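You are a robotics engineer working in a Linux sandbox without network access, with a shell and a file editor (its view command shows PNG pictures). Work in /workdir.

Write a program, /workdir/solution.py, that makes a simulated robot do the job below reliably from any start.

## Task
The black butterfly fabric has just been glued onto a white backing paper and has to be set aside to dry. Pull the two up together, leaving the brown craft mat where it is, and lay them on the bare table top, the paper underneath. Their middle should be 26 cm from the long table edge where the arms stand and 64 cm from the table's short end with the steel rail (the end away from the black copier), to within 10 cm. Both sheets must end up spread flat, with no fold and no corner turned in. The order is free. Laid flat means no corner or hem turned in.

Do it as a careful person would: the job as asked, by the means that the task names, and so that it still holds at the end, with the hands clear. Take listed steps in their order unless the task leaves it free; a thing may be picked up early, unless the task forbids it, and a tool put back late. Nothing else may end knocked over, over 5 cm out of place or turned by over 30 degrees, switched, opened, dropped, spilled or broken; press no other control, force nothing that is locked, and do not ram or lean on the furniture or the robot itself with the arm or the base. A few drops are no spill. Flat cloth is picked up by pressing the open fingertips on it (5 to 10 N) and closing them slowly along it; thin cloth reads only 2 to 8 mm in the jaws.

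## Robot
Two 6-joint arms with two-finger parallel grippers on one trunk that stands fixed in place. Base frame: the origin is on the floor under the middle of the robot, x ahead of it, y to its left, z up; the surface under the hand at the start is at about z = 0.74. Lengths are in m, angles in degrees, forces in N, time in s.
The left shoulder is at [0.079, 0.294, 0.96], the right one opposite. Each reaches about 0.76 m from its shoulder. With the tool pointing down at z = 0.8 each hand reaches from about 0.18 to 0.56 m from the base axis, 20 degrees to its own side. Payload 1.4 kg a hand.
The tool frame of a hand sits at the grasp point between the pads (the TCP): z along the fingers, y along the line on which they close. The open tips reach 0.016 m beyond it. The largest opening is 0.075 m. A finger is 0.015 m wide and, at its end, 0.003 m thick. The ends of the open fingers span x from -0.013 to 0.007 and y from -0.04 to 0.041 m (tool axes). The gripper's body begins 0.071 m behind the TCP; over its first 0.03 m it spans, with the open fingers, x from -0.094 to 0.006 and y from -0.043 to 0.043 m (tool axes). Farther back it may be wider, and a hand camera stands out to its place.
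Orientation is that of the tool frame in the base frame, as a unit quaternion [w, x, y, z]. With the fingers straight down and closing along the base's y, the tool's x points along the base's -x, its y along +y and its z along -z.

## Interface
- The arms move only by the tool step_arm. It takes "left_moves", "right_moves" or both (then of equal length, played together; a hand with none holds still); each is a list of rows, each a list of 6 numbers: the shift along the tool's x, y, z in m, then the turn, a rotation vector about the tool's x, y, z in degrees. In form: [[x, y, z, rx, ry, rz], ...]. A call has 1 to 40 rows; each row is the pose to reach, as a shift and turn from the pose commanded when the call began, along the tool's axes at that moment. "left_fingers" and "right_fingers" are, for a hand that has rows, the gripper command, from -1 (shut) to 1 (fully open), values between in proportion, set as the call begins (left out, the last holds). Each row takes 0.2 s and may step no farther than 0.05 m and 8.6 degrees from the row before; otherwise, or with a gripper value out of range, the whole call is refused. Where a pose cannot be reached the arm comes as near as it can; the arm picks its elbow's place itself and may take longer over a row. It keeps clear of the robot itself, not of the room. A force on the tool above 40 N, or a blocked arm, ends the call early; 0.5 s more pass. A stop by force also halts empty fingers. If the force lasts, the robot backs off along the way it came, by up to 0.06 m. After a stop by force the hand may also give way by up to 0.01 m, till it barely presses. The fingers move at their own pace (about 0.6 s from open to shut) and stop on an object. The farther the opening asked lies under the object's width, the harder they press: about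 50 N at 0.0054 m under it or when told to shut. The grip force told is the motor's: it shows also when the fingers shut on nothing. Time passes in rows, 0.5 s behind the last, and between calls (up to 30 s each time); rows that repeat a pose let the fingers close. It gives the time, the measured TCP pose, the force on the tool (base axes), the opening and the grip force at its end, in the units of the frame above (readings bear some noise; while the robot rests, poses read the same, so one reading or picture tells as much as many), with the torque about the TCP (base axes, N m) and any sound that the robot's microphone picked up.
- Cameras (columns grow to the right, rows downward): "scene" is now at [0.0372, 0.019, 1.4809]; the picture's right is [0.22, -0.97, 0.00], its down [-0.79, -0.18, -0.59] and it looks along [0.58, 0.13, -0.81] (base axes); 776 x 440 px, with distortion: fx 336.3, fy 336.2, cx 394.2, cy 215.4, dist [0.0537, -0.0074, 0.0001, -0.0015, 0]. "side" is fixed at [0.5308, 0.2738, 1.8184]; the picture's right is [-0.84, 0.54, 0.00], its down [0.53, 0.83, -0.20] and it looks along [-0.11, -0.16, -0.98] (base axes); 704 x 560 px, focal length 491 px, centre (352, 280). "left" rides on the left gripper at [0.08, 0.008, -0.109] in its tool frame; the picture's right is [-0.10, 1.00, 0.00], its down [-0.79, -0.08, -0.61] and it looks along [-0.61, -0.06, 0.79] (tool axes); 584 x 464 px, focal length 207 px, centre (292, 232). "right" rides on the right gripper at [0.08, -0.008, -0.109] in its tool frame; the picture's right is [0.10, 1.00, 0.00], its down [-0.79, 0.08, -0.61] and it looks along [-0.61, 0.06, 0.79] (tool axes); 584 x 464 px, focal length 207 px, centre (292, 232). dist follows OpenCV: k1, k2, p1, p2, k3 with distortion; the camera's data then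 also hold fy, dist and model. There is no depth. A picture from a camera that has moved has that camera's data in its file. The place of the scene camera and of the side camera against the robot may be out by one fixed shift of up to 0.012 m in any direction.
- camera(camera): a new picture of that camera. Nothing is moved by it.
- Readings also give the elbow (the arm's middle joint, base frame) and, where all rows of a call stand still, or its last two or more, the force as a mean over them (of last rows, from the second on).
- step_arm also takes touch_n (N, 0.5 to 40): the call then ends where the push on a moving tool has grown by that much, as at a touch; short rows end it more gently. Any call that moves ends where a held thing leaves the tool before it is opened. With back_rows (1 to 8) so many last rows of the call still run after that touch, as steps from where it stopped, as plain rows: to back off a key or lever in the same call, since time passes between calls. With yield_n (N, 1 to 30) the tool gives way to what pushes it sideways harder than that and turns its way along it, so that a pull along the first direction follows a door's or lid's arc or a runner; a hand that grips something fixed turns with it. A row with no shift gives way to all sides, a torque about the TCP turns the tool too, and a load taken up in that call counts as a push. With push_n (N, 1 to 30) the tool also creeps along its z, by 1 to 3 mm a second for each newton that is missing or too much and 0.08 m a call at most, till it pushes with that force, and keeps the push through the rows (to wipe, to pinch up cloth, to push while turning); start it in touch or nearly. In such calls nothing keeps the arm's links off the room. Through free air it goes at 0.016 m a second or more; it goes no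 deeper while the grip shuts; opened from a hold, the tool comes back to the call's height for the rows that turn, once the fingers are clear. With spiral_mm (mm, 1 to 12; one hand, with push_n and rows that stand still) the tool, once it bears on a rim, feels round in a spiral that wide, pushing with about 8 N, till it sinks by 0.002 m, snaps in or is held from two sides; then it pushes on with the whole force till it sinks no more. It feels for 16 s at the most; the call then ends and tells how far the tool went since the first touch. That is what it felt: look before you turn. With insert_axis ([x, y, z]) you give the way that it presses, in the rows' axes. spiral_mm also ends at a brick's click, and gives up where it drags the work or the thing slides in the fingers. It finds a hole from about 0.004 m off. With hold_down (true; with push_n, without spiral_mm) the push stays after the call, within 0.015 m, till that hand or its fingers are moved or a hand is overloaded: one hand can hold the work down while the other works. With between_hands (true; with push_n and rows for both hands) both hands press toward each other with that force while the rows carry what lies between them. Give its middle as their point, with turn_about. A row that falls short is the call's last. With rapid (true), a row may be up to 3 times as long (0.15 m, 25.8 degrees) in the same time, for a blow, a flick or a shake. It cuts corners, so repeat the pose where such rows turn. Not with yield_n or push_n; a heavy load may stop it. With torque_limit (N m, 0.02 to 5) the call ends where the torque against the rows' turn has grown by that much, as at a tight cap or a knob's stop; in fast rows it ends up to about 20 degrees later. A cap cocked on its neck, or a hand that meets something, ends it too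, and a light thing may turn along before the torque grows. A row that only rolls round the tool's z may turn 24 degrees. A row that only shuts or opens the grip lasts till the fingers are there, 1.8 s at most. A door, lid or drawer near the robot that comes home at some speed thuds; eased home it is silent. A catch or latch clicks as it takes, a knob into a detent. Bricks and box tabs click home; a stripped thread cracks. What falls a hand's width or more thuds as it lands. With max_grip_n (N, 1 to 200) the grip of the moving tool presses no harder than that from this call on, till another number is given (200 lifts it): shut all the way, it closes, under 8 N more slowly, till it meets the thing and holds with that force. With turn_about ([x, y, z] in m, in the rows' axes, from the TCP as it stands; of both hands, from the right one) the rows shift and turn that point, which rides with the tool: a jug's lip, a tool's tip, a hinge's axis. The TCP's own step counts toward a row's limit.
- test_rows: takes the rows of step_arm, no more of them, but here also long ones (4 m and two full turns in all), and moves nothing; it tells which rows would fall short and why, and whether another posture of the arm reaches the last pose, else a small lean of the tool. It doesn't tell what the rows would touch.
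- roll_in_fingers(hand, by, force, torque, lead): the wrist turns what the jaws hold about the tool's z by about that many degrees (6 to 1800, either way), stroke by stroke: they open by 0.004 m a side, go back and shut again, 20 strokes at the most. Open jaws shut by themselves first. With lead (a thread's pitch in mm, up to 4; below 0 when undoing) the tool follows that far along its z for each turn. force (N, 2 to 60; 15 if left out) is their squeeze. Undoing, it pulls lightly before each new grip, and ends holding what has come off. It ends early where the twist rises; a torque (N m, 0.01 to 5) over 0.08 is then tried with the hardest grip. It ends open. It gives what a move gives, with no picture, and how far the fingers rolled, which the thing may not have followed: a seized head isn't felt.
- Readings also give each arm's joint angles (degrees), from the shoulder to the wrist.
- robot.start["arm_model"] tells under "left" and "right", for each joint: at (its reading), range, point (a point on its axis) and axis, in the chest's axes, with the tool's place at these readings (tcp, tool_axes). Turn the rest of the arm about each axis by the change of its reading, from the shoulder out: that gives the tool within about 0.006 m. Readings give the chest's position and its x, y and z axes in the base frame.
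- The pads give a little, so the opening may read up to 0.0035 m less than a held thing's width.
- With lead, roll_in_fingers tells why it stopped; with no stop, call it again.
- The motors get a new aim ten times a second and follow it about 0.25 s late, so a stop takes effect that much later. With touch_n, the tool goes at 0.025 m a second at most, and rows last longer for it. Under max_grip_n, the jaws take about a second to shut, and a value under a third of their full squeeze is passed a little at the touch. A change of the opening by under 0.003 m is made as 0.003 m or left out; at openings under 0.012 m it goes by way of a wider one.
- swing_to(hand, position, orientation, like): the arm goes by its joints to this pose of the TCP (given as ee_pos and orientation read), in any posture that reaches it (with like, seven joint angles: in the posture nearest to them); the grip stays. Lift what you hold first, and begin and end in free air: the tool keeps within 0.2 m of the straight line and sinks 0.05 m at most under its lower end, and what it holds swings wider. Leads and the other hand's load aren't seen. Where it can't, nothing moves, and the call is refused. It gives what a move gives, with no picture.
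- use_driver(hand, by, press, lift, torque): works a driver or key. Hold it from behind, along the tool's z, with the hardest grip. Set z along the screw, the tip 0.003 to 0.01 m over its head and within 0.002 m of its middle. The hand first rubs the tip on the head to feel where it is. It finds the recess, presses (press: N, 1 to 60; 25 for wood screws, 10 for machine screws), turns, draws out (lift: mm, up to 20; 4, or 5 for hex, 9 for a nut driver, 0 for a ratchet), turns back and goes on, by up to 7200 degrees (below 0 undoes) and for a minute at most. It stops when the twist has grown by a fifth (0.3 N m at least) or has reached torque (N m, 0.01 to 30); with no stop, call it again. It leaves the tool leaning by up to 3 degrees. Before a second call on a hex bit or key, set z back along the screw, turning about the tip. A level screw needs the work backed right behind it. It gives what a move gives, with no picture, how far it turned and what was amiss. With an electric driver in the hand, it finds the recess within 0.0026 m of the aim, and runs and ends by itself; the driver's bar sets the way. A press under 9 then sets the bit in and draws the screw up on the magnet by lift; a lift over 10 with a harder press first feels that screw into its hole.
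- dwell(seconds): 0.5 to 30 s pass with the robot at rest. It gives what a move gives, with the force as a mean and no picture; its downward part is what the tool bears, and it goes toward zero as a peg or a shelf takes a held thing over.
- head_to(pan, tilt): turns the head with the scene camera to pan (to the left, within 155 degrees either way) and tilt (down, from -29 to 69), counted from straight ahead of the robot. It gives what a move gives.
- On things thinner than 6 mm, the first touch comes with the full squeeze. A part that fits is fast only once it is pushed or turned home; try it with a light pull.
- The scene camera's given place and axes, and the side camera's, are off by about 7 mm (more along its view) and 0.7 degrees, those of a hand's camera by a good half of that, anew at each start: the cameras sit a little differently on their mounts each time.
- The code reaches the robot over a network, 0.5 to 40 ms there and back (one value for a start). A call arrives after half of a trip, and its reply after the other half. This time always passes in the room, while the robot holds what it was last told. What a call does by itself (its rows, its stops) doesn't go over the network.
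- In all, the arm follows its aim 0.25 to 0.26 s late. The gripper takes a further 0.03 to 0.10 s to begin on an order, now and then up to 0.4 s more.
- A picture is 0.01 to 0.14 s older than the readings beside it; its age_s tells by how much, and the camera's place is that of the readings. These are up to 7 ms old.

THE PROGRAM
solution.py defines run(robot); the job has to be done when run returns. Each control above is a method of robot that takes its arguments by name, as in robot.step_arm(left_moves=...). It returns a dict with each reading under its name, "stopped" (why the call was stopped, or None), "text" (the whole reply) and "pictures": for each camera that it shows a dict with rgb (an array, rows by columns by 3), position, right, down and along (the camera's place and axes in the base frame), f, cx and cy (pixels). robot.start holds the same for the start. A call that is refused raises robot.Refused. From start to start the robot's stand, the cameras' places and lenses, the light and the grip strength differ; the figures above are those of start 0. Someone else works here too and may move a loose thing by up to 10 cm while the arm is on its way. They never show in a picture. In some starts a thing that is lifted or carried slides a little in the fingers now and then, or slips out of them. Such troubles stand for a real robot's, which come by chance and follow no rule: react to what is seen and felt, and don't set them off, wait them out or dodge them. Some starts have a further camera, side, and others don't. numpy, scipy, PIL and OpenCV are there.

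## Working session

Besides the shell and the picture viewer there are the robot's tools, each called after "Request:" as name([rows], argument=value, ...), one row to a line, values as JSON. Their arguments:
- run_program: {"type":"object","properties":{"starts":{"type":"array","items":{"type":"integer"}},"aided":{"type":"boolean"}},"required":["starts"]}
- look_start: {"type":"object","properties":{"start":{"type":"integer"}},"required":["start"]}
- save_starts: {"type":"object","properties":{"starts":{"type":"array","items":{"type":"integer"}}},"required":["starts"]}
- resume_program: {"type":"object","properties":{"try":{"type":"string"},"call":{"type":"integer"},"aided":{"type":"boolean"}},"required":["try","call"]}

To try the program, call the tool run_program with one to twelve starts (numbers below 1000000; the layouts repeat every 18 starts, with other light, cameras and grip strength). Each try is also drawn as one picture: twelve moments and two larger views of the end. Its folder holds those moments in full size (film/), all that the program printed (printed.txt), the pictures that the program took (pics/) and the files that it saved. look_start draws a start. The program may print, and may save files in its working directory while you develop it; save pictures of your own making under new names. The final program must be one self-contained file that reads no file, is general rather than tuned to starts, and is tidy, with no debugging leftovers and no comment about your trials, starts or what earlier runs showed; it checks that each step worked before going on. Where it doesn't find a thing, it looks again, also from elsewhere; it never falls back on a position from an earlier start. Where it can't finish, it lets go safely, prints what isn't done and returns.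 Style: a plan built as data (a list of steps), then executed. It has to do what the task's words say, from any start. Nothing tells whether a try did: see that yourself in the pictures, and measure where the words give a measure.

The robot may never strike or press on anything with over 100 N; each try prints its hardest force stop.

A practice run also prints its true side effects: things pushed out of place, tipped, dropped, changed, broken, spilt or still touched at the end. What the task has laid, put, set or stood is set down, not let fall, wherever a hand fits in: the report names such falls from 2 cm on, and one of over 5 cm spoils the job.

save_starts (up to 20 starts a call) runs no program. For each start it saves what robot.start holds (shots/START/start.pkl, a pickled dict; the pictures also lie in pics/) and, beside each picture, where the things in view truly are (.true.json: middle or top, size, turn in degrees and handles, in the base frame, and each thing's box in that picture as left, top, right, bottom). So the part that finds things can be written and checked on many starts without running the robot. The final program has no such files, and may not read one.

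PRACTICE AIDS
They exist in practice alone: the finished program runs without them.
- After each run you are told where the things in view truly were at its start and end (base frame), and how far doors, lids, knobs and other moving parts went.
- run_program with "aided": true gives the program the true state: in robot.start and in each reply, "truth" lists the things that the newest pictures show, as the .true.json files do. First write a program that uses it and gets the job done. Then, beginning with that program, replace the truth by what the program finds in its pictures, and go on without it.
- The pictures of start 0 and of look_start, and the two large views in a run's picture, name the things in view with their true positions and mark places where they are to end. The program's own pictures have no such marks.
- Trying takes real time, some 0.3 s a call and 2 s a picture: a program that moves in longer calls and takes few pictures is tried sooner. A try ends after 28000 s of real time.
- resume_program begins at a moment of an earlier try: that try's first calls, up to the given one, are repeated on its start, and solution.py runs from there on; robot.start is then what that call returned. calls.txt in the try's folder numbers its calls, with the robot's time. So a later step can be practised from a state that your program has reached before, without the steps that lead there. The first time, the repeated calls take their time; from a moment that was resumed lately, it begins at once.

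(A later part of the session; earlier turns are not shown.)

Request:
run_program(starts=[3,6,9,12], aided=true)

```text
start 3: the program ran to its end; ended at 47 s after 49 calls; force stops 0; side effects: none; picture: runs/011_start3/film.png
truly, at the start (base frame, m): backing paper middle [0.41, -0.216, 0.74], its own corners [[0.567, -0.042, 0.74], [0.253, -0.042, 0.74], [0.253, -0.39, 0.74], [0.567, -0.39, 0.74]], 100% lying open; craft table gluing end top [0.51, 0.26, 0.74], turned -180.0 degrees; butterfly fabric middle [0.41, -0.213, 0.741], its own corners [[0.567, -0.042, 0.741], [0.253, -0.042, 0.741], [0.253, -0.384, 0.741], [0.567, -0.384, 0.741]], 100% lying open; craft mat middle [0.438, -0.205, 0.74], its own corners [[0.623, 0.048, 0.74], [0.245, 0.042, 0.74], [0.253, -0.458, 0.74], [0.631, -0.452, 0.74]], 100% lying open
truly, at the end (base frame, m): backing paper middle [0.461, 0.086, 0.744], its own corners [[0.585, 0.277, 0.752], [0.294, 0.242, 0.741], [0.327, -0.105, 0.74], [0.639, -0.065, 0.74]], 99% lying open; craft table gluing end top [0.51, 0.26, 0.74], turned -180.0 degrees; butterfly fabric middle [0.461, 0.089, 0.745], its own corners [[0.585, 0.277, 0.753], [0.294, 0.241, 0.742], [0.327, -0.099, 0.741], [0.638, -0.059, 0.741]], 99% lying open; square acrylic block middle [0.448, -0.586, 0.744], turned -153.0 degrees; plastic spoon middle [0.412, -0.59, 0.746], turned 23.0 degrees; measuring spoon middle [0.535, -0.567, 0.747], turned -39.0 degrees; daisy trim strand middle [0.569, -0.534, 0.755], turned -9.0 degrees; stirring stick middle [0.571, -0.528, 0.742], turned -154.0 degrees; lace daisy middle [0.589, -0.537, 0.75], turned to -0.0 degrees (shut -100.0, open 100.0); lace daisy middle [0.396, -0.634, 0.75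], turned to 0.0 degrees (shut -100.0, open 100.0); craft mat middle [0.438, -0.205, 0.74], its own corners [[0.624, 0.048, 0.74], [0.246, 0.043, 0.74], [0.252, -0.457, 0.74], [0.63, -0.452, 0.74]], 100% lying open; lace daisy middle [0.382, -0.65, 0.75], turned to 0.0 degrees (shut -100.0, open 100.0); lace daisy middle [0.61, -0.539, 0.75], turned to -0.0 degrees (shut -100.0, open 100.0); lace daisy middle [0.526, -0.625, 0.75], turned to -0.0 degrees (shut -100.0, open 100.0); lace daisy middle [0.547, -0.627, 0.75], turned to 0.0 degrees (shut -100.0, open 100.0); lace daisy middle [0.372, -0.668, 0.75], turned to 0.0 degrees (shut -100.0, open 100.0)
truly, parts that move: lace daisy turns from -100 (shut) to 100 (open) degrees: -0 at the start, -0 to -0 on the way, -0 at the end; lace daisy turns from -100 (shut) to 100 (open) degrees: -0 at the start, -0 to -0 on the way, -0 at the end; lace daisy turns from -100 (shut) to 100 (open) degrees: -0 at the start, -0 to -0 on the way, -0 at the end; lace daisy turns from -100 (shut) to 100 (open) degrees: 0 at the start, 0 to 0 on the way, 0 at the end; lace daisy turns from -100 (shut) to 100 (open) degrees: 0 at the start, 0 to 0 on the way, 0 at the end; lace daisy turns from -100 (shut) to 100 (open) degrees: -0 at the start, -0 to -0 on the way, -0 at the end; lace daisy turns from -100 (shut) to 100 (open) degrees: 0 at the start, 0 to 0 on the way, 0 at the end; lace daisy turns from -100 (shut) to 100 (open) degrees: 0 at the start, 0 to 0 on the way, 0 at the end
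.46, 0.084, 0.744] [[0.583, 0.276, 0.753], [0.292, 0.238, 0.742], [0.327, -0.108, 0.74], [0.638, -0.066, 0.74]] top 0.766 open 0.99
    T spread butterfly fabric [0.46, 0.086, 0.745] [[0.583, 0.275, 0.753], [0.292, 0.238, 0.742], [0.326, -0.102, 0.741], [0.638, -0.06, 0.741]] top 0.766 open 0.99
    T spread craft mat [0.438, -0.205, 0.74] [[0.624, 0.048, 0.74], [0.246, 0.043, 0.74], [0.252, -0.457, 0.74], [0.63, -0.452, 0.74]] top 0.74 open 1.0
## over t=42.9 stop=None
     left p=[0.4831, 0.2273, 0.7867] z=[0.136, -0.007, -0.991] y=[0.989, 0.057, 0.135] F=[0.2, 0.2, 1.6] M=[-0.04, 0.03, 0.01] w=0.0 g=41.1
     right p=[0.411, -0.4262, 0.8439] z=[-0.016, 0.0, -1.0] y=[0.0, 1.0, 0.0] F=[1.3, -0.7, -2.2] M=[-0.09, -0.02, 0.02] w=0.0 g=36.5 ["left joints allow a turn about the tool's z of: [40.0, -200.0]"]
## push t=45.7 stop=None
     left p=[0.49, 0.2282, 0.7552] z=[0.145, 0.0, -0.989] y=[0.988, 0.06, 0.145] F=[-4.6, 0.8, 7.9] M=[-0.03, 0.09, -0.02] w=0.0 g=40.9
     right p=[0.411, -0.4262, 0.8441] z=[-0.016, 0.0, -1.0] y=[0.0, 1.0, 0.0] F=[0.7, 0.4, -1.3] M=[-0.05, -0.06, -0.05] w=0.0 g=37.3 ["left joints allow a turn about the tool's z of: [40.0, -200.0]"]
    T pressed backing paper [0.463, 0.085, 0.744] [[0.589, 0.276, 0.747], [0.297, 0.243, 0.742], [0.326, -0.104, 0.74], [0.638, -0.068, 0.74]] top 0.766 open 0.99
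    T pressed butterfly fabric [0.463, 0.088, 0.745] [[0.589, 0.276, 0.748], [0.297, 0.243, 0.742], [0.326, -0.098, 0.741], [0.638, -0.062, 0.741]] top 0.767 open 0.99
    T pressed craft mat [0.438, -0.205, 0.74] [[0.624, 0.048, 0.74], [0.246, 0.043, 0.74], [0.252, -0.457, 0.74], [0.63, -0.452, 0.74]] top 0.74 open 1.0
## up t=47.0 stop=None
     left p=[0.4854, 0.23, 0.8323] z=[0.114, 0.005, -0.993] y=[0.992, 0.059, 0.114] F=[4.4, -1.4, -1.4] M=[0.04, -0.07, 0.02] w=0.0 g=40.5
     right p=[0.4111, -0.4262, 0.8441] z=[-0.016, 0.0, -1.0] y=[0.0, 1.0, 0.0] F=[0.7, -0.4, -2.0] M=[-0.06, -0.05, 0.01] w=0.0 g=37.3 ["left joints allow a turn about the tool's z of: [40.0, -200.0]"]
    T end backing paper [0.461, 0.086, 0.744] [[0.585, 0.277, 0.752], [0.294, 0.242, 0.741], [0.327, -0.105, 0.74], [0.639, -0.065, 0.74]] top 0.767 open 0.99
    T end butterfly fabric [0.461, 0.089, 0.745] [[0.585, 0.277, 0.753], [0.294, 0.241, 0.742], [0.327, -0.099, 0.741], [0.638, -0.059, 0.741]] top 0.767 open 0.99
    T end craft mat [0.438, -0.205, 0.74] [[0.624, 0.048, 0.74], [0.246, 0.043, 0.74], [0.252, -0.457, 0.74], [0.63, -0.452, 0.74]] top 0.74 open 1.0

start 6: the program ran to its end; ended at 49 s after 49 calls; force stops 0; side effects: none; picture: runs/011_start6/film.png
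truly, at the start (base frame, m): backing paper middle [0.41, -0.216, 0.74], its own corners [[0.567, -0.042, 0.74], [0.253, -0.042, 0.74], [0.253, -0.39, 0.74], [0.567, -0.39, 0.74]], 100% lying open; craft table gluing end top [0.51, 0.26, 0.74], turned 180.0 degrees; butterfly fabric middle [0.41, -0.213, 0.741], its own corners [[0.567, -0.042, 0.741], [0.253, -0.042, 0.741], [0.253, -0.384, 0.741], [0.567, -0.384, 0.741]], 100% lying open; craft mat middle [0.438, -0.205, 0.74], its own corners [[0.623, 0.048, 0.74], [0.245, 0.042, 0.74], [0.253, -0.458, 0.74], [0.631, -0.452, 0.74]], 100% lying open
truly, at the end (base frame, m): backing paper middle [0.449, 0.103, 0.74], its own corners [[0.582, 0.296, 0.74], [0.271, 0.255, 0.74], [0.316, -0.09, 0.74], [0.627, -0.049, 0.74]], 100% lying open; craft table gluing end top [0.51, 0.26, 0.74], turned 180.0 degrees; butterfly fabric middle [0.45, 0.105, 0.741], its own corners [[0.579, 0.291, 0.741], [0.289, 0.251, 0.741], [0.315, -0.084, 0.741], [0.627, -0.043, 0.741]], 99% lying open; square acrylic block middle [0.448, -0.586, 0.744], turned -153.0 degrees; plastic spoon middle [0.412, -0.591, 0.746], turned 23.0 degrees; measuring spoon middle [0.535, -0.567, 0.747], turned -39.0 degrees; daisy trim strand middle [0.568, -0.534, 0.755], turned -9.0 degrees; stirring stick middle [0.571, -0.528, 0.742], turned -154.0 degrees; lace daisy middle [0.395, -0.634, 0.75], turned to 0.0 degrees (shut -100.0, open 100.0); lace daisy middle [0.589, -0.537, 0.75], turned to -0.0 degrees (shut -100.0, open 100.0); lace daisy middle [0.382, -0.65, 0.75], turned to 0.0 degrees (shut -100.0, open 100.0); lace daisy middle [0.61, -0.539, 0.75], turned to -0.0 degrees (shut -100.0, open 100.0); lace daisy middle [0.526, -0.625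, 0.75], turned to -0.0 degrees (shut -100.0, open 100.0); craft mat middle [0.44, -0.205, 0.74], its own corners [[0.627, 0.046, 0.74], [0.249, 0.043, 0.74], [0.252, -0.457, 0.74], [0.63, -0.454, 0.74]], 100% lying open; lace daisy middle [0.547, -0.627, 0.75], turned to 0.0 degrees (shut -100.0, open 100.0); lace daisy middle [0.372, -0.668, 0.75], turned to 0.0 degrees (shut -100.0, open 100.0)
truly, parts that move: lace daisy turns from -100 (shut) to 100 (open) degrees: -0 at the start, -0 to -0 on the way, -0 at the end; lace daisy turns from -100 (shut) to 100 (open) degrees: -0 at the start, -0 to -0 on the way, -0 at the end; lace daisy turns from -100 (shut) to 100 (open) degrees: -0 at the start, -0 to -0 on the way, -0 at the end; lace daisy turns from -100 (shut) to 100 (open) degrees: 0 at the start, 0 to 0 on the way, 0 at the end; lace daisy turns from -100 (shut) to 100 (open) degrees: 0 at the start, 0 to 0 on the way, 0 at the end; lace daisy turns from -100 (shut) to 100 (open) degrees: -0 at the start, -0 to -0 on the way, -0 at the end; lace daisy turns from -100 (shut) to 100 (open) degrees: 0 at the start, 0 to 0 on the way, 0 at the end; lace daisy turns from -100 (shut) to 100 (open) degrees: 0 at the start, 0 to 0 on the way, 0 at the end
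, 0.74] [[0.579, 0.296, 0.74], [0.268, 0.252, 0.74], [0.316, -0.092, 0.74], [0.627, -0.048, 0.74]] top 0.742 open 1.0
    T spread butterfly fabric [0.449, 0.103, 0.741] [[0.573, 0.291, 0.741], [0.288, 0.248, 0.741], [0.316, -0.087, 0.741], [0.627, -0.043, 0.741]] top 0.756 open 0.98
    T spread craft mat [0.44, -0.205, 0.74] [[0.627, 0.046, 0.74], [0.249, 0.043, 0.74], [0.252, -0.457, 0.74], [0.63, -0.454, 0.74]] top 0.74 open 1.0
## over t=45.0 stop=None
     left p=[0.4774, 0.2287, 0.7865] z=[0.118, -0.015, -0.993] y=[0.991, 0.059, 0.117] F=[0.3, 0.0, 2.9] M=[-0.04, 0.04, -0.02] w=0.0 g=41.1
     right p=[0.4139, -0.4269, 0.8436] z=[-0.01, -0.006, -1.0] y=[-0.004, 1.0, -0.006] F=[-0.4, 0.1, -0.1] M=[-0.02, -0.05, 0.01] w=0.0 g=41.3 ["left joints allow a turn about the tool's z of: [40.0, -200.0]"]
## push t=47.8 stop=None
     left p=[0.4819, 0.2295, 0.756] z=[0.123, -0.006, -0.992] y=[0.991, 0.061, 0.122] F=[-5.3, 2.1, 7.5] M=[-0.06, 0.13, 0.02] w=0.0 g=41.2
     right p=[0.4139, -0.4269, 0.8436] z=[-0.01, -0.006, -1.0] y=[-0.004, 1.0, -0.006] F=[0.0, 1.1, -0.1] M=[-0.01, 0.0, -0.03] w=0.0 g=41.9 ["left joints allow a turn about the tool's z of: [40.0, -200.0]"]
    T pressed backing paper [0.449, 0.103, 0.74] [[0.582, 0.296, 0.74], [0.271, 0.255, 0.74], [0.316, -0.089, 0.74], [0.627, -0.049, 0.74]] top 0.742 open 1.0
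    T pressed butterfly fabric [0.45, 0.105, 0.741] [[0.579, 0.291, 0.741], [0.29, 0.251, 0.741], [0.315, -0.084, 0.741], [0.627, -0.043, 0.741]] top 0.756 open 0.98
    T pressed craft mat [0.44, -0.205, 0.74] [[0.627, 0.046, 0.74], [0.249, 0.043, 0.74], [0.252, -0.457, 0.74], [0.63, -0.454, 0.74]] top 0.74 open 1.0
## up t=49.0 stop=None
     left p=[0.4767, 0.2328, 0.8331] z=[0.095, 0.002, -0.996] y=[0.994, 0.062, 0.095] F=[0.2, -0.9, -3.5] M=[0.05, -0.05, 0.06] w=0.0 g=41.6
     right p=[0.4139, -0.4269, 0.8436] z=[-0.01, -0.006, -1.0] y=[-0.004, 1.0, -0.006] F=[0.4, -0.2, 0.3] M=[0.01, 0.02, 0.0] w=0.0 g=41.3 ["left joints allow a turn about the tool's z of: [40.0, -200.0]"]
    T end backing paper [0.449, 0.103, 0.74] [[0.582, 0.296, 0.74], [0.271, 0.255, 0.74], [0.316, -0.09, 0.74], [0.627, -0.049, 0.74]] top 0.742 open 1.0
    T end butterfly fabric [0.45, 0.105, 0.741] [[0.579, 0.291, 0.741], [0.289, 0.251, 0.741], [0.315, -0.084, 0.741], [0.627, -0.043, 0.741]] top 0.755 open 0.99
    T end craft mat [0.44, -0.205, 0.74] [[0.627, 0.046, 0.74], [0.249, 0.043, 0.74], [0.252, -0.457, 0.74], [0.63, -0.454, 0.74]] top 0.74 open 1.0

start 9: the program ran to its end; ended at 52 s after 45 calls; force stops 0; side effects: none; picture: runs/011_start9/film.png
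truly, at the start (base frame, m): backing paper middle [0.41, -0.216, 0.74], its own corners [[0.567, -0.042, 0.74], [0.253, -0.042, 0.74], [0.253, -0.39, 0.74], [0.567, -0.39, 0.74]], 100% lying open; craft table gluing end top [0.51, 0.26, 0.74], turned 180.0 degrees; butterfly fabric middle [0.41, -0.213, 0.741], its own corners [[0.567, -0.042, 0.741], [0.253, -0.042, 0.741], [0.253, -0.384, 0.741], [0.567, -0.384, 0.741]], 100% lying open; craft mat middle [0.438, -0.205, 0.74], its own corners [[0.623, 0.048, 0.74], [0.245, 0.042, 0.74], [0.253, -0.458, 0.74], [0.631, -0.452, 0.74]], 100% lying open
truly, at the end (base frame, m): backing paper middle [0.445, -0.027, 0.74], its own corners [[0.611, 0.138, 0.74], [0.298, 0.154, 0.74], [0.28, -0.193, 0.74], [0.593, -0.209, 0.74]], 100% lying open; craft table gluing end top [0.51, 0.26, 0.74], turned 180.0 degrees; butterfly fabric middle [0.446, -0.025, 0.741], its own corners [[0.611, 0.138, 0.741], [0.298, 0.154, 0.741], [0.28, -0.187, 0.741], [0.594, -0.203, 0.741]], 100% lying open; square acrylic block middle [0.448, -0.586, 0.744], turned -153.0 degrees; plastic spoon middle [0.412, -0.591, 0.746], turned 23.0 degrees; measuring spoon middle [0.535, -0.567, 0.747], turned -39.0 degrees; daisy trim strand middle [0.568, -0.534, 0.755], turned -9.0 degrees; stirring stick middle [0.571, -0.528, 0.742], turned -154.0 degrees; lace daisy middle [0.589, -0.537, 0.75], turned to -0.0 degrees (shut -100.0, open 100.0); lace daisy middle [0.395, -0.634, 0.75], turned to 0.0 degrees (shut -100.0, open 100.0); craft mat middle [0.439, -0.205, 0.74], its own corners [[0.626, 0.046, 0.74], [0.248, 0.043, 0.74], [0.252, -0.457, 0.74], [0.63, -0.454, 0.74]], 100% lying open; lace daisy middle [0.382, -0.65, 0.75], turned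 to 0.0 degrees (shut -100.0, open 100.0); lace daisy middle [0.526, -0.625, 0.75], turned to -0.0 degrees (shut -100.0, open 100.0); lace daisy middle [0.547, -0.627, 0.75], turned to 0.0 degrees (shut -100.0, open 100.0); lace daisy middle [0.372, -0.668, 0.75], turned to 0.0 degrees (shut -100.0, open 100.0); long acrylic block middle [0.31, -0.649, 0.746], turned -166.0 degrees
truly, parts that move: lace daisy turns from -100 (shut) to 100 (open) degrees: -0 at the start, -0 to -0 on the way, -0 at the end; lace daisy turns from -100 (shut) to 100 (open) degrees: 0 at the start, 0 to 0 on the way, 0 at the end; lace daisy turns from -100 (shut) to 100 (open) degrees: -0 at the start, -0 to -0 on the way, -0 at the end; lace daisy turns from -100 (shut) to 100 (open) degrees: -0 at the start, -0 to -0 on the way, -0 at the end; lace daisy turns from -100 (shut) to 100 (open) degrees: 0 at the start, 0 to 0 on the way, 0 at the end; lace daisy turns from -100 (shut) to 100 (open) degrees: -0 at the start, -0 to -0 on the way, -0 at the end; lace daisy turns from -100 (shut) to 100 (open) degrees: 0 at the start, 0 to 0 on the way, 0 at the end; lace daisy turns from -100 (shut) to 100 (open) degrees: 0 at the start, 0 to 0 on the way, 0 at the end
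0.74] [[0.611, 0.138, 0.74], [0.298, 0.154, 0.74], [0.28, -0.193, 0.74], [0.593, -0.209, 0.74]] top 0.74 open 1.0
    T spread butterfly fabric [0.446, -0.025, 0.741] [[0.611, 0.138, 0.741], [0.298, 0.154, 0.741], [0.28, -0.187, 0.741], [0.594, -0.203, 0.741]] top 0.741 open 1.0
    T spread craft mat [0.439, -0.205, 0.74] [[0.626, 0.046, 0.74], [0.248, 0.043, 0.74], [0.252, -0.457, 0.74], [0.63, -0.454, 0.74]] top 0.74 open 1.0
## over t=47.0 stop=None
     left p=[0.4808, 0.2304, 0.7857] z=[0.121, -0.007, -0.993] y=[0.992, -0.029, 0.122] F=[0.5, 0.4, 1.2] M=[-0.05, 0.01, -0.02] w=0.0 g=36.4
     right p=[0.4113, -0.4246, 0.8464] z=[0.002, 0.004, -1.0] y=[-0.004, 1.0, 0.004] F=[0.7, 0.0, -1.3] M=[-0.07, -0.02, -0.01] w=0.0 g=41.5 ["left joints allow a turn about the tool's z of: [40.0, -200.0]"]
## push t=49.7 stop=None
     left p=[0.4816, 0.2306, 0.7531] z=[0.109, 0.005, -0.994] y=[0.994, -0.031, 0.109] F=[-1.1, 0.0, 8.5] M=[-0.12, 0.02, -0.06] w=0.0 g=36.5
     right p=[0.4113, -0.4247, 0.8464] z=[0.002, 0.004, -1.0] y=[-0.004, 1.0, 0.004] F=[1.0, 0.8, -0.3] M=[-0.05, -0.02, -0.06] w=0.0 g=41.3 ["left joints allow a turn about the tool's z of: [40.0, -200.0]"]
    T pressed backing paper [0.445, -0.027, 0.74] [[0.611, 0.138, 0.74], [0.298, 0.154, 0.74], [0.28, -0.193, 0.74], [0.593, -0.209, 0.74]] top 0.74 open 1.0
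    T pressed butterfly fabric [0.446, -0.025, 0.741] [[0.611, 0.138, 0.741], [0.298, 0.154, 0.741], [0.28, -0.187, 0.741], [0.594, -0.203, 0.741]] top 0.741 open 1.0
    T pressed craft mat [0.439, -0.205, 0.74] [[0.626, 0.046, 0.74], [0.248, 0.043, 0.74], [0.252, -0.457, 0.74], [0.63, -0.454, 0.74]] top 0.74 open 1.0
## up t=51.0 stop=None
     left p=[0.4785, 0.2319, 0.8314] z=[0.102, 0.01, -0.995] y=[0.994, -0.034, 0.101] F=[-3.5, 1.1, -1.2] M=[0.02, -0.05, 0.03] w=0.0 g=36.7
     right p=[0.4115, -0.4245, 0.8463] z=[0.002, 0.004, -1.0] y=[-0.004, 1.0, 0.004] F=[0.6, -0.1, -0.7] M=[-0.03, 0.0, -0.02] w=0.0 g=41.9 ["left joints allow a turn about the tool's z of: [40.0, -200.0]"]
    T end backing paper [0.445, -0.027, 0.74] [[0.611, 0.138, 0.74], [0.298, 0.154, 0.74], [0.28, -0.193, 0.74], [0.593, -0.209, 0.74]] top 0.74 open 1.0
    T end butterfly fabric [0.446, -0.025, 0.741] [[0.611, 0.138, 0.741], [0.298, 0.154, 0.741], [0.28, -0.187, 0.741], [0.594, -0.203, 0.741]] top 0.741 open 1.0
    T end craft mat [0.439, -0.205, 0.74] [[0.626, 0.046, 0.74], [0.248, 0.043, 0.74], [0.252, -0.457, 0.74], [0.63, -0.454, 0.74]] top 0.74 open 1.0

start 12: the program ran to its end; ended at 46 s after 47 calls; force stops 0; side effects: none; picture: runs/011_start12/film.png
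truly, at the start (base frame, m): backing paper middle [0.41, -0.216, 0.74], its own corners [[0.567, -0.042, 0.74], [0.253, -0.042, 0.74], [0.253, -0.39, 0.74], [0.567, -0.39, 0.74]], 100% lying open; craft table gluing end top [0.51, 0.26, 0.74], turned 180.0 degrees; butterfly fabric middle [0.41, -0.213, 0.741], its own corners [[0.567, -0.042, 0.741], [0.253, -0.042, 0.741], [0.253, -0.384, 0.741], [0.567, -0.384, 0.741]], 100% lying open; craft mat middle [0.438, -0.205, 0.74], its own corners [[0.623, 0.048, 0.74], [0.245, 0.042, 0.74], [0.253, -0.458, 0.74], [0.631, -0.452, 0.74]], 100% lying open; glue spreader middle [0.673, -0.338, 0.744], turned -172.0 degrees
truly, at the end (base frame, m): backing paper middle [0.446, -0.035, 0.74], its own corners [[0.613, 0.13, 0.74], [0.299, 0.148, 0.74], [0.28, -0.199, 0.74], [0.593, -0.217, 0.74]], 100% lying open; craft table gluing end top [0.51, 0.26, 0.74], turned 180.0 degrees; butterfly fabric middle [0.447, -0.032, 0.741], its own corners [[0.613, 0.13, 0.741], [0.299, 0.148, 0.741], [0.28, -0.194, 0.741], [0.594, -0.211, 0.741]], 100% lying open; square acrylic block middle [0.448, -0.586, 0.744], turned -153.0 degrees; plastic spoon middle [0.412, -0.591, 0.746], turned 23.0 degrees; measuring spoon middle [0.535, -0.567, 0.747], turned -39.0 degrees; daisy trim strand middle [0.568, -0.534, 0.755], turned -9.0 degrees; stirring stick middle [0.571, -0.528, 0.742], turned -154.0 degrees; lace daisy middle [0.395, -0.634, 0.75], turned to 0.0 degrees (shut -100.0, open 100.0); lace daisy middle [0.589, -0.537, 0.75], turned to -0.0 degrees (shut -100.0, open 100.0); lace daisy middle [0.382, -0.65, 0.75], turned to 0.0 degrees (shut -100.0, open 100.0); craft mat middle [0.44, -0.205, 0.74], its own corners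 [[0.627, 0.046, 0.74], [0.249, 0.044, 0.74], [0.252, -0.456, 0.74], [0.63, -0.454, 0.74]], 100% lying open; lace daisy middle [0.526, -0.625, 0.75], turned to -0.0 degrees (shut -100.0, open 100.0); lace daisy middle [0.547, -0.627, 0.75], turned to 0.0 degrees (shut -100.0, open 100.0); lace daisy middle [0.372, -0.668, 0.75], turned to 0.0 degrees (shut -100.0, open 100.0); long acrylic block middle [0.31, -0.649, 0.746], turned -166.0 degrees
truly, parts that move: lace daisy turns from -100 (shut) to 100 (open) degrees: -0 at the start, -0 to -0 on the way, -0 at the end; lace daisy turns from -100 (shut) to 100 (open) degrees: -0 at the start, -0 to -0 on the way, -0 at the end; lace daisy turns from -100 (shut) to 100 (open) degrees: -0 at the start, -0 to -0 on the way, -0 at the end; lace daisy turns from -100 (shut) to 100 (open) degrees: 0 at the start, 0 to 0 on the way, 0 at the end; lace daisy turns from -100 (shut) to 100 (open) degrees: 0 at the start, 0 to 0 on the way, 0 at the end; lace daisy turns from -100 (shut) to 100 (open) degrees: -0 at the start, -0 to -0 on the way, -0 at the end; lace daisy turns from -100 (shut) to 100 (open) degrees: -0 at the start, -0 to -0 on the way, -0 at the end; lace daisy turns from -100 (shut) to 100 (open) degrees: 0 at the start, 0 to 0 on the way, 0 at the end
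[0.252, -0.456, 0.74], [0.63, -0.454, 0.74]] top 0.74 open 1.0
## down t=40.5 stop=None
     left p=[0.4413, 0.0891, 0.7737] z=[-0.043, 0.019, -0.999] y=[0.998, -0.036, -0.044] F=[-1.9, 0.0, -0.4] M=[0.04, -0.01, 0.0] w=0.0749 g=0.0
     right p=[0.4113, -0.4265, 0.8467] z=[-0.01, 0.002, -1.0] y=[-0.002, 1.0, 0.002] F=[-1.0, -0.2, -0.1] M=[-0.02, 0.0, 0.0] w=0.0 g=39.9 ["left joints allow a turn about the tool's z of: [50.0, -180.0]"]
## push t=42.6 stop=None
     left p=[0.446, 0.0863, 0.756] z=[-0.023, 0.006, -1.0] y=[0.999, -0.034, -0.023] F=[-2.3, 0.7, 5.4] M=[-0.07, 0.15, 0.05] w=0.0749 g=0.0
     right p=[0.4113, -0.4265, 0.8467] z=[-0.01, 0.002, -1.0] y=[-0.002, 1.0, 0.002] F=[0.0, 0.1, -0.2] M=[-0.04, 0.02, -0.02] w=0.0 g=39.2 ["left joints allow a turn about the tool's z of: [60.0, -180.0]"]
## level t=44.1 stop=None
     left p=[0.4457, 0.0859, 0.7556] z=[-0.023, 0.006, -1.0] y=[0.999, -0.037, -0.023] F=[-1.3, 0.6, 9.6] M=[-0.04, 0.36, -0.04] w=0.0749 g=0.0
     right p=[0.4113, -0.4268, 0.8466] z=[-0.01, 0.002, -1.0] y=[-0.002, 1.0, 0.002] F=[0.9, 0.6, -1.0] M=[-0.05, -0.02, -0.02] w=0.0 g=38.7 ["left joints allow a turn about the tool's z of: [50.0, -180.0]"]
    T again backing paper [0.447, -0.036, 0.74] [[0.614, 0.129, 0.74], [0.301, 0.147, 0.74], [0.28, -0.2, 0.74], [0.593, -0.219, 0.74]] top 0.74 open 1.0
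    T again butterfly fabric [0.447, -0.033, 0.741] [[0.614, 0.129, 0.741], [0.301, 0.147, 0.741], [0.28, -0.194, 0.741], [0.594, -0.213, 0.741]] top 0.742 open 1.0
    T again craft mat [0.44, -0.205, 0.74] [[0.627, 0.046, 0.74], [0.249, 0.044, 0.74], [0.252, -0.456, 0.74], [0.63, -0.454, 0.74]] top 0.74 open 1.0
## up t=45.3 stop=None
     left p=[0.4423, 0.0889, 0.8031] z=[-0.051, 0.021, -0.999] y=[0.998, -0.035, -0.051] F=[-4.8, 1.3, -1.1] M=[0.04, -0.11, 0.05] w=0.0749 g=0.1
     right p=[0.4114, -0.4268, 0.8466] z=[-0.01, 0.002, -1.0] y=[-0.002, 1.0, 0.002] F=[0.7, 1.1, -0.5] M=[-0.02, 0.01, -0.01] w=0.0 g=39.4 ["left joints allow a turn about the tool's z of: [50.0, -180.0]"]
    T end backing paper [0.446, -0.035, 0.74] [[0.613, 0.13, 0.74], [0.299, 0.148, 0.74], [0.28, -0.199, 0.74], [0.593, -0.217, 0.74]] top 0.74 open 1.0
    T end butterfly fabric [0.447, -0.032, 0.741] [[0.613, 0.13, 0.741], [0.299, 0.148, 0.741], [0.28, -0.194, 0.741], [0.594, -0.211, 0.741]] top 0.741 open 1.0
    T end craft mat [0.44, -0.205, 0.74] [[0.627, 0.046, 0.74], [0.249, 0.044, 0.74], [0.252, -0.456, 0.74], [0.63, -0.454, 0.74]] top 0.74 open 1.0
```

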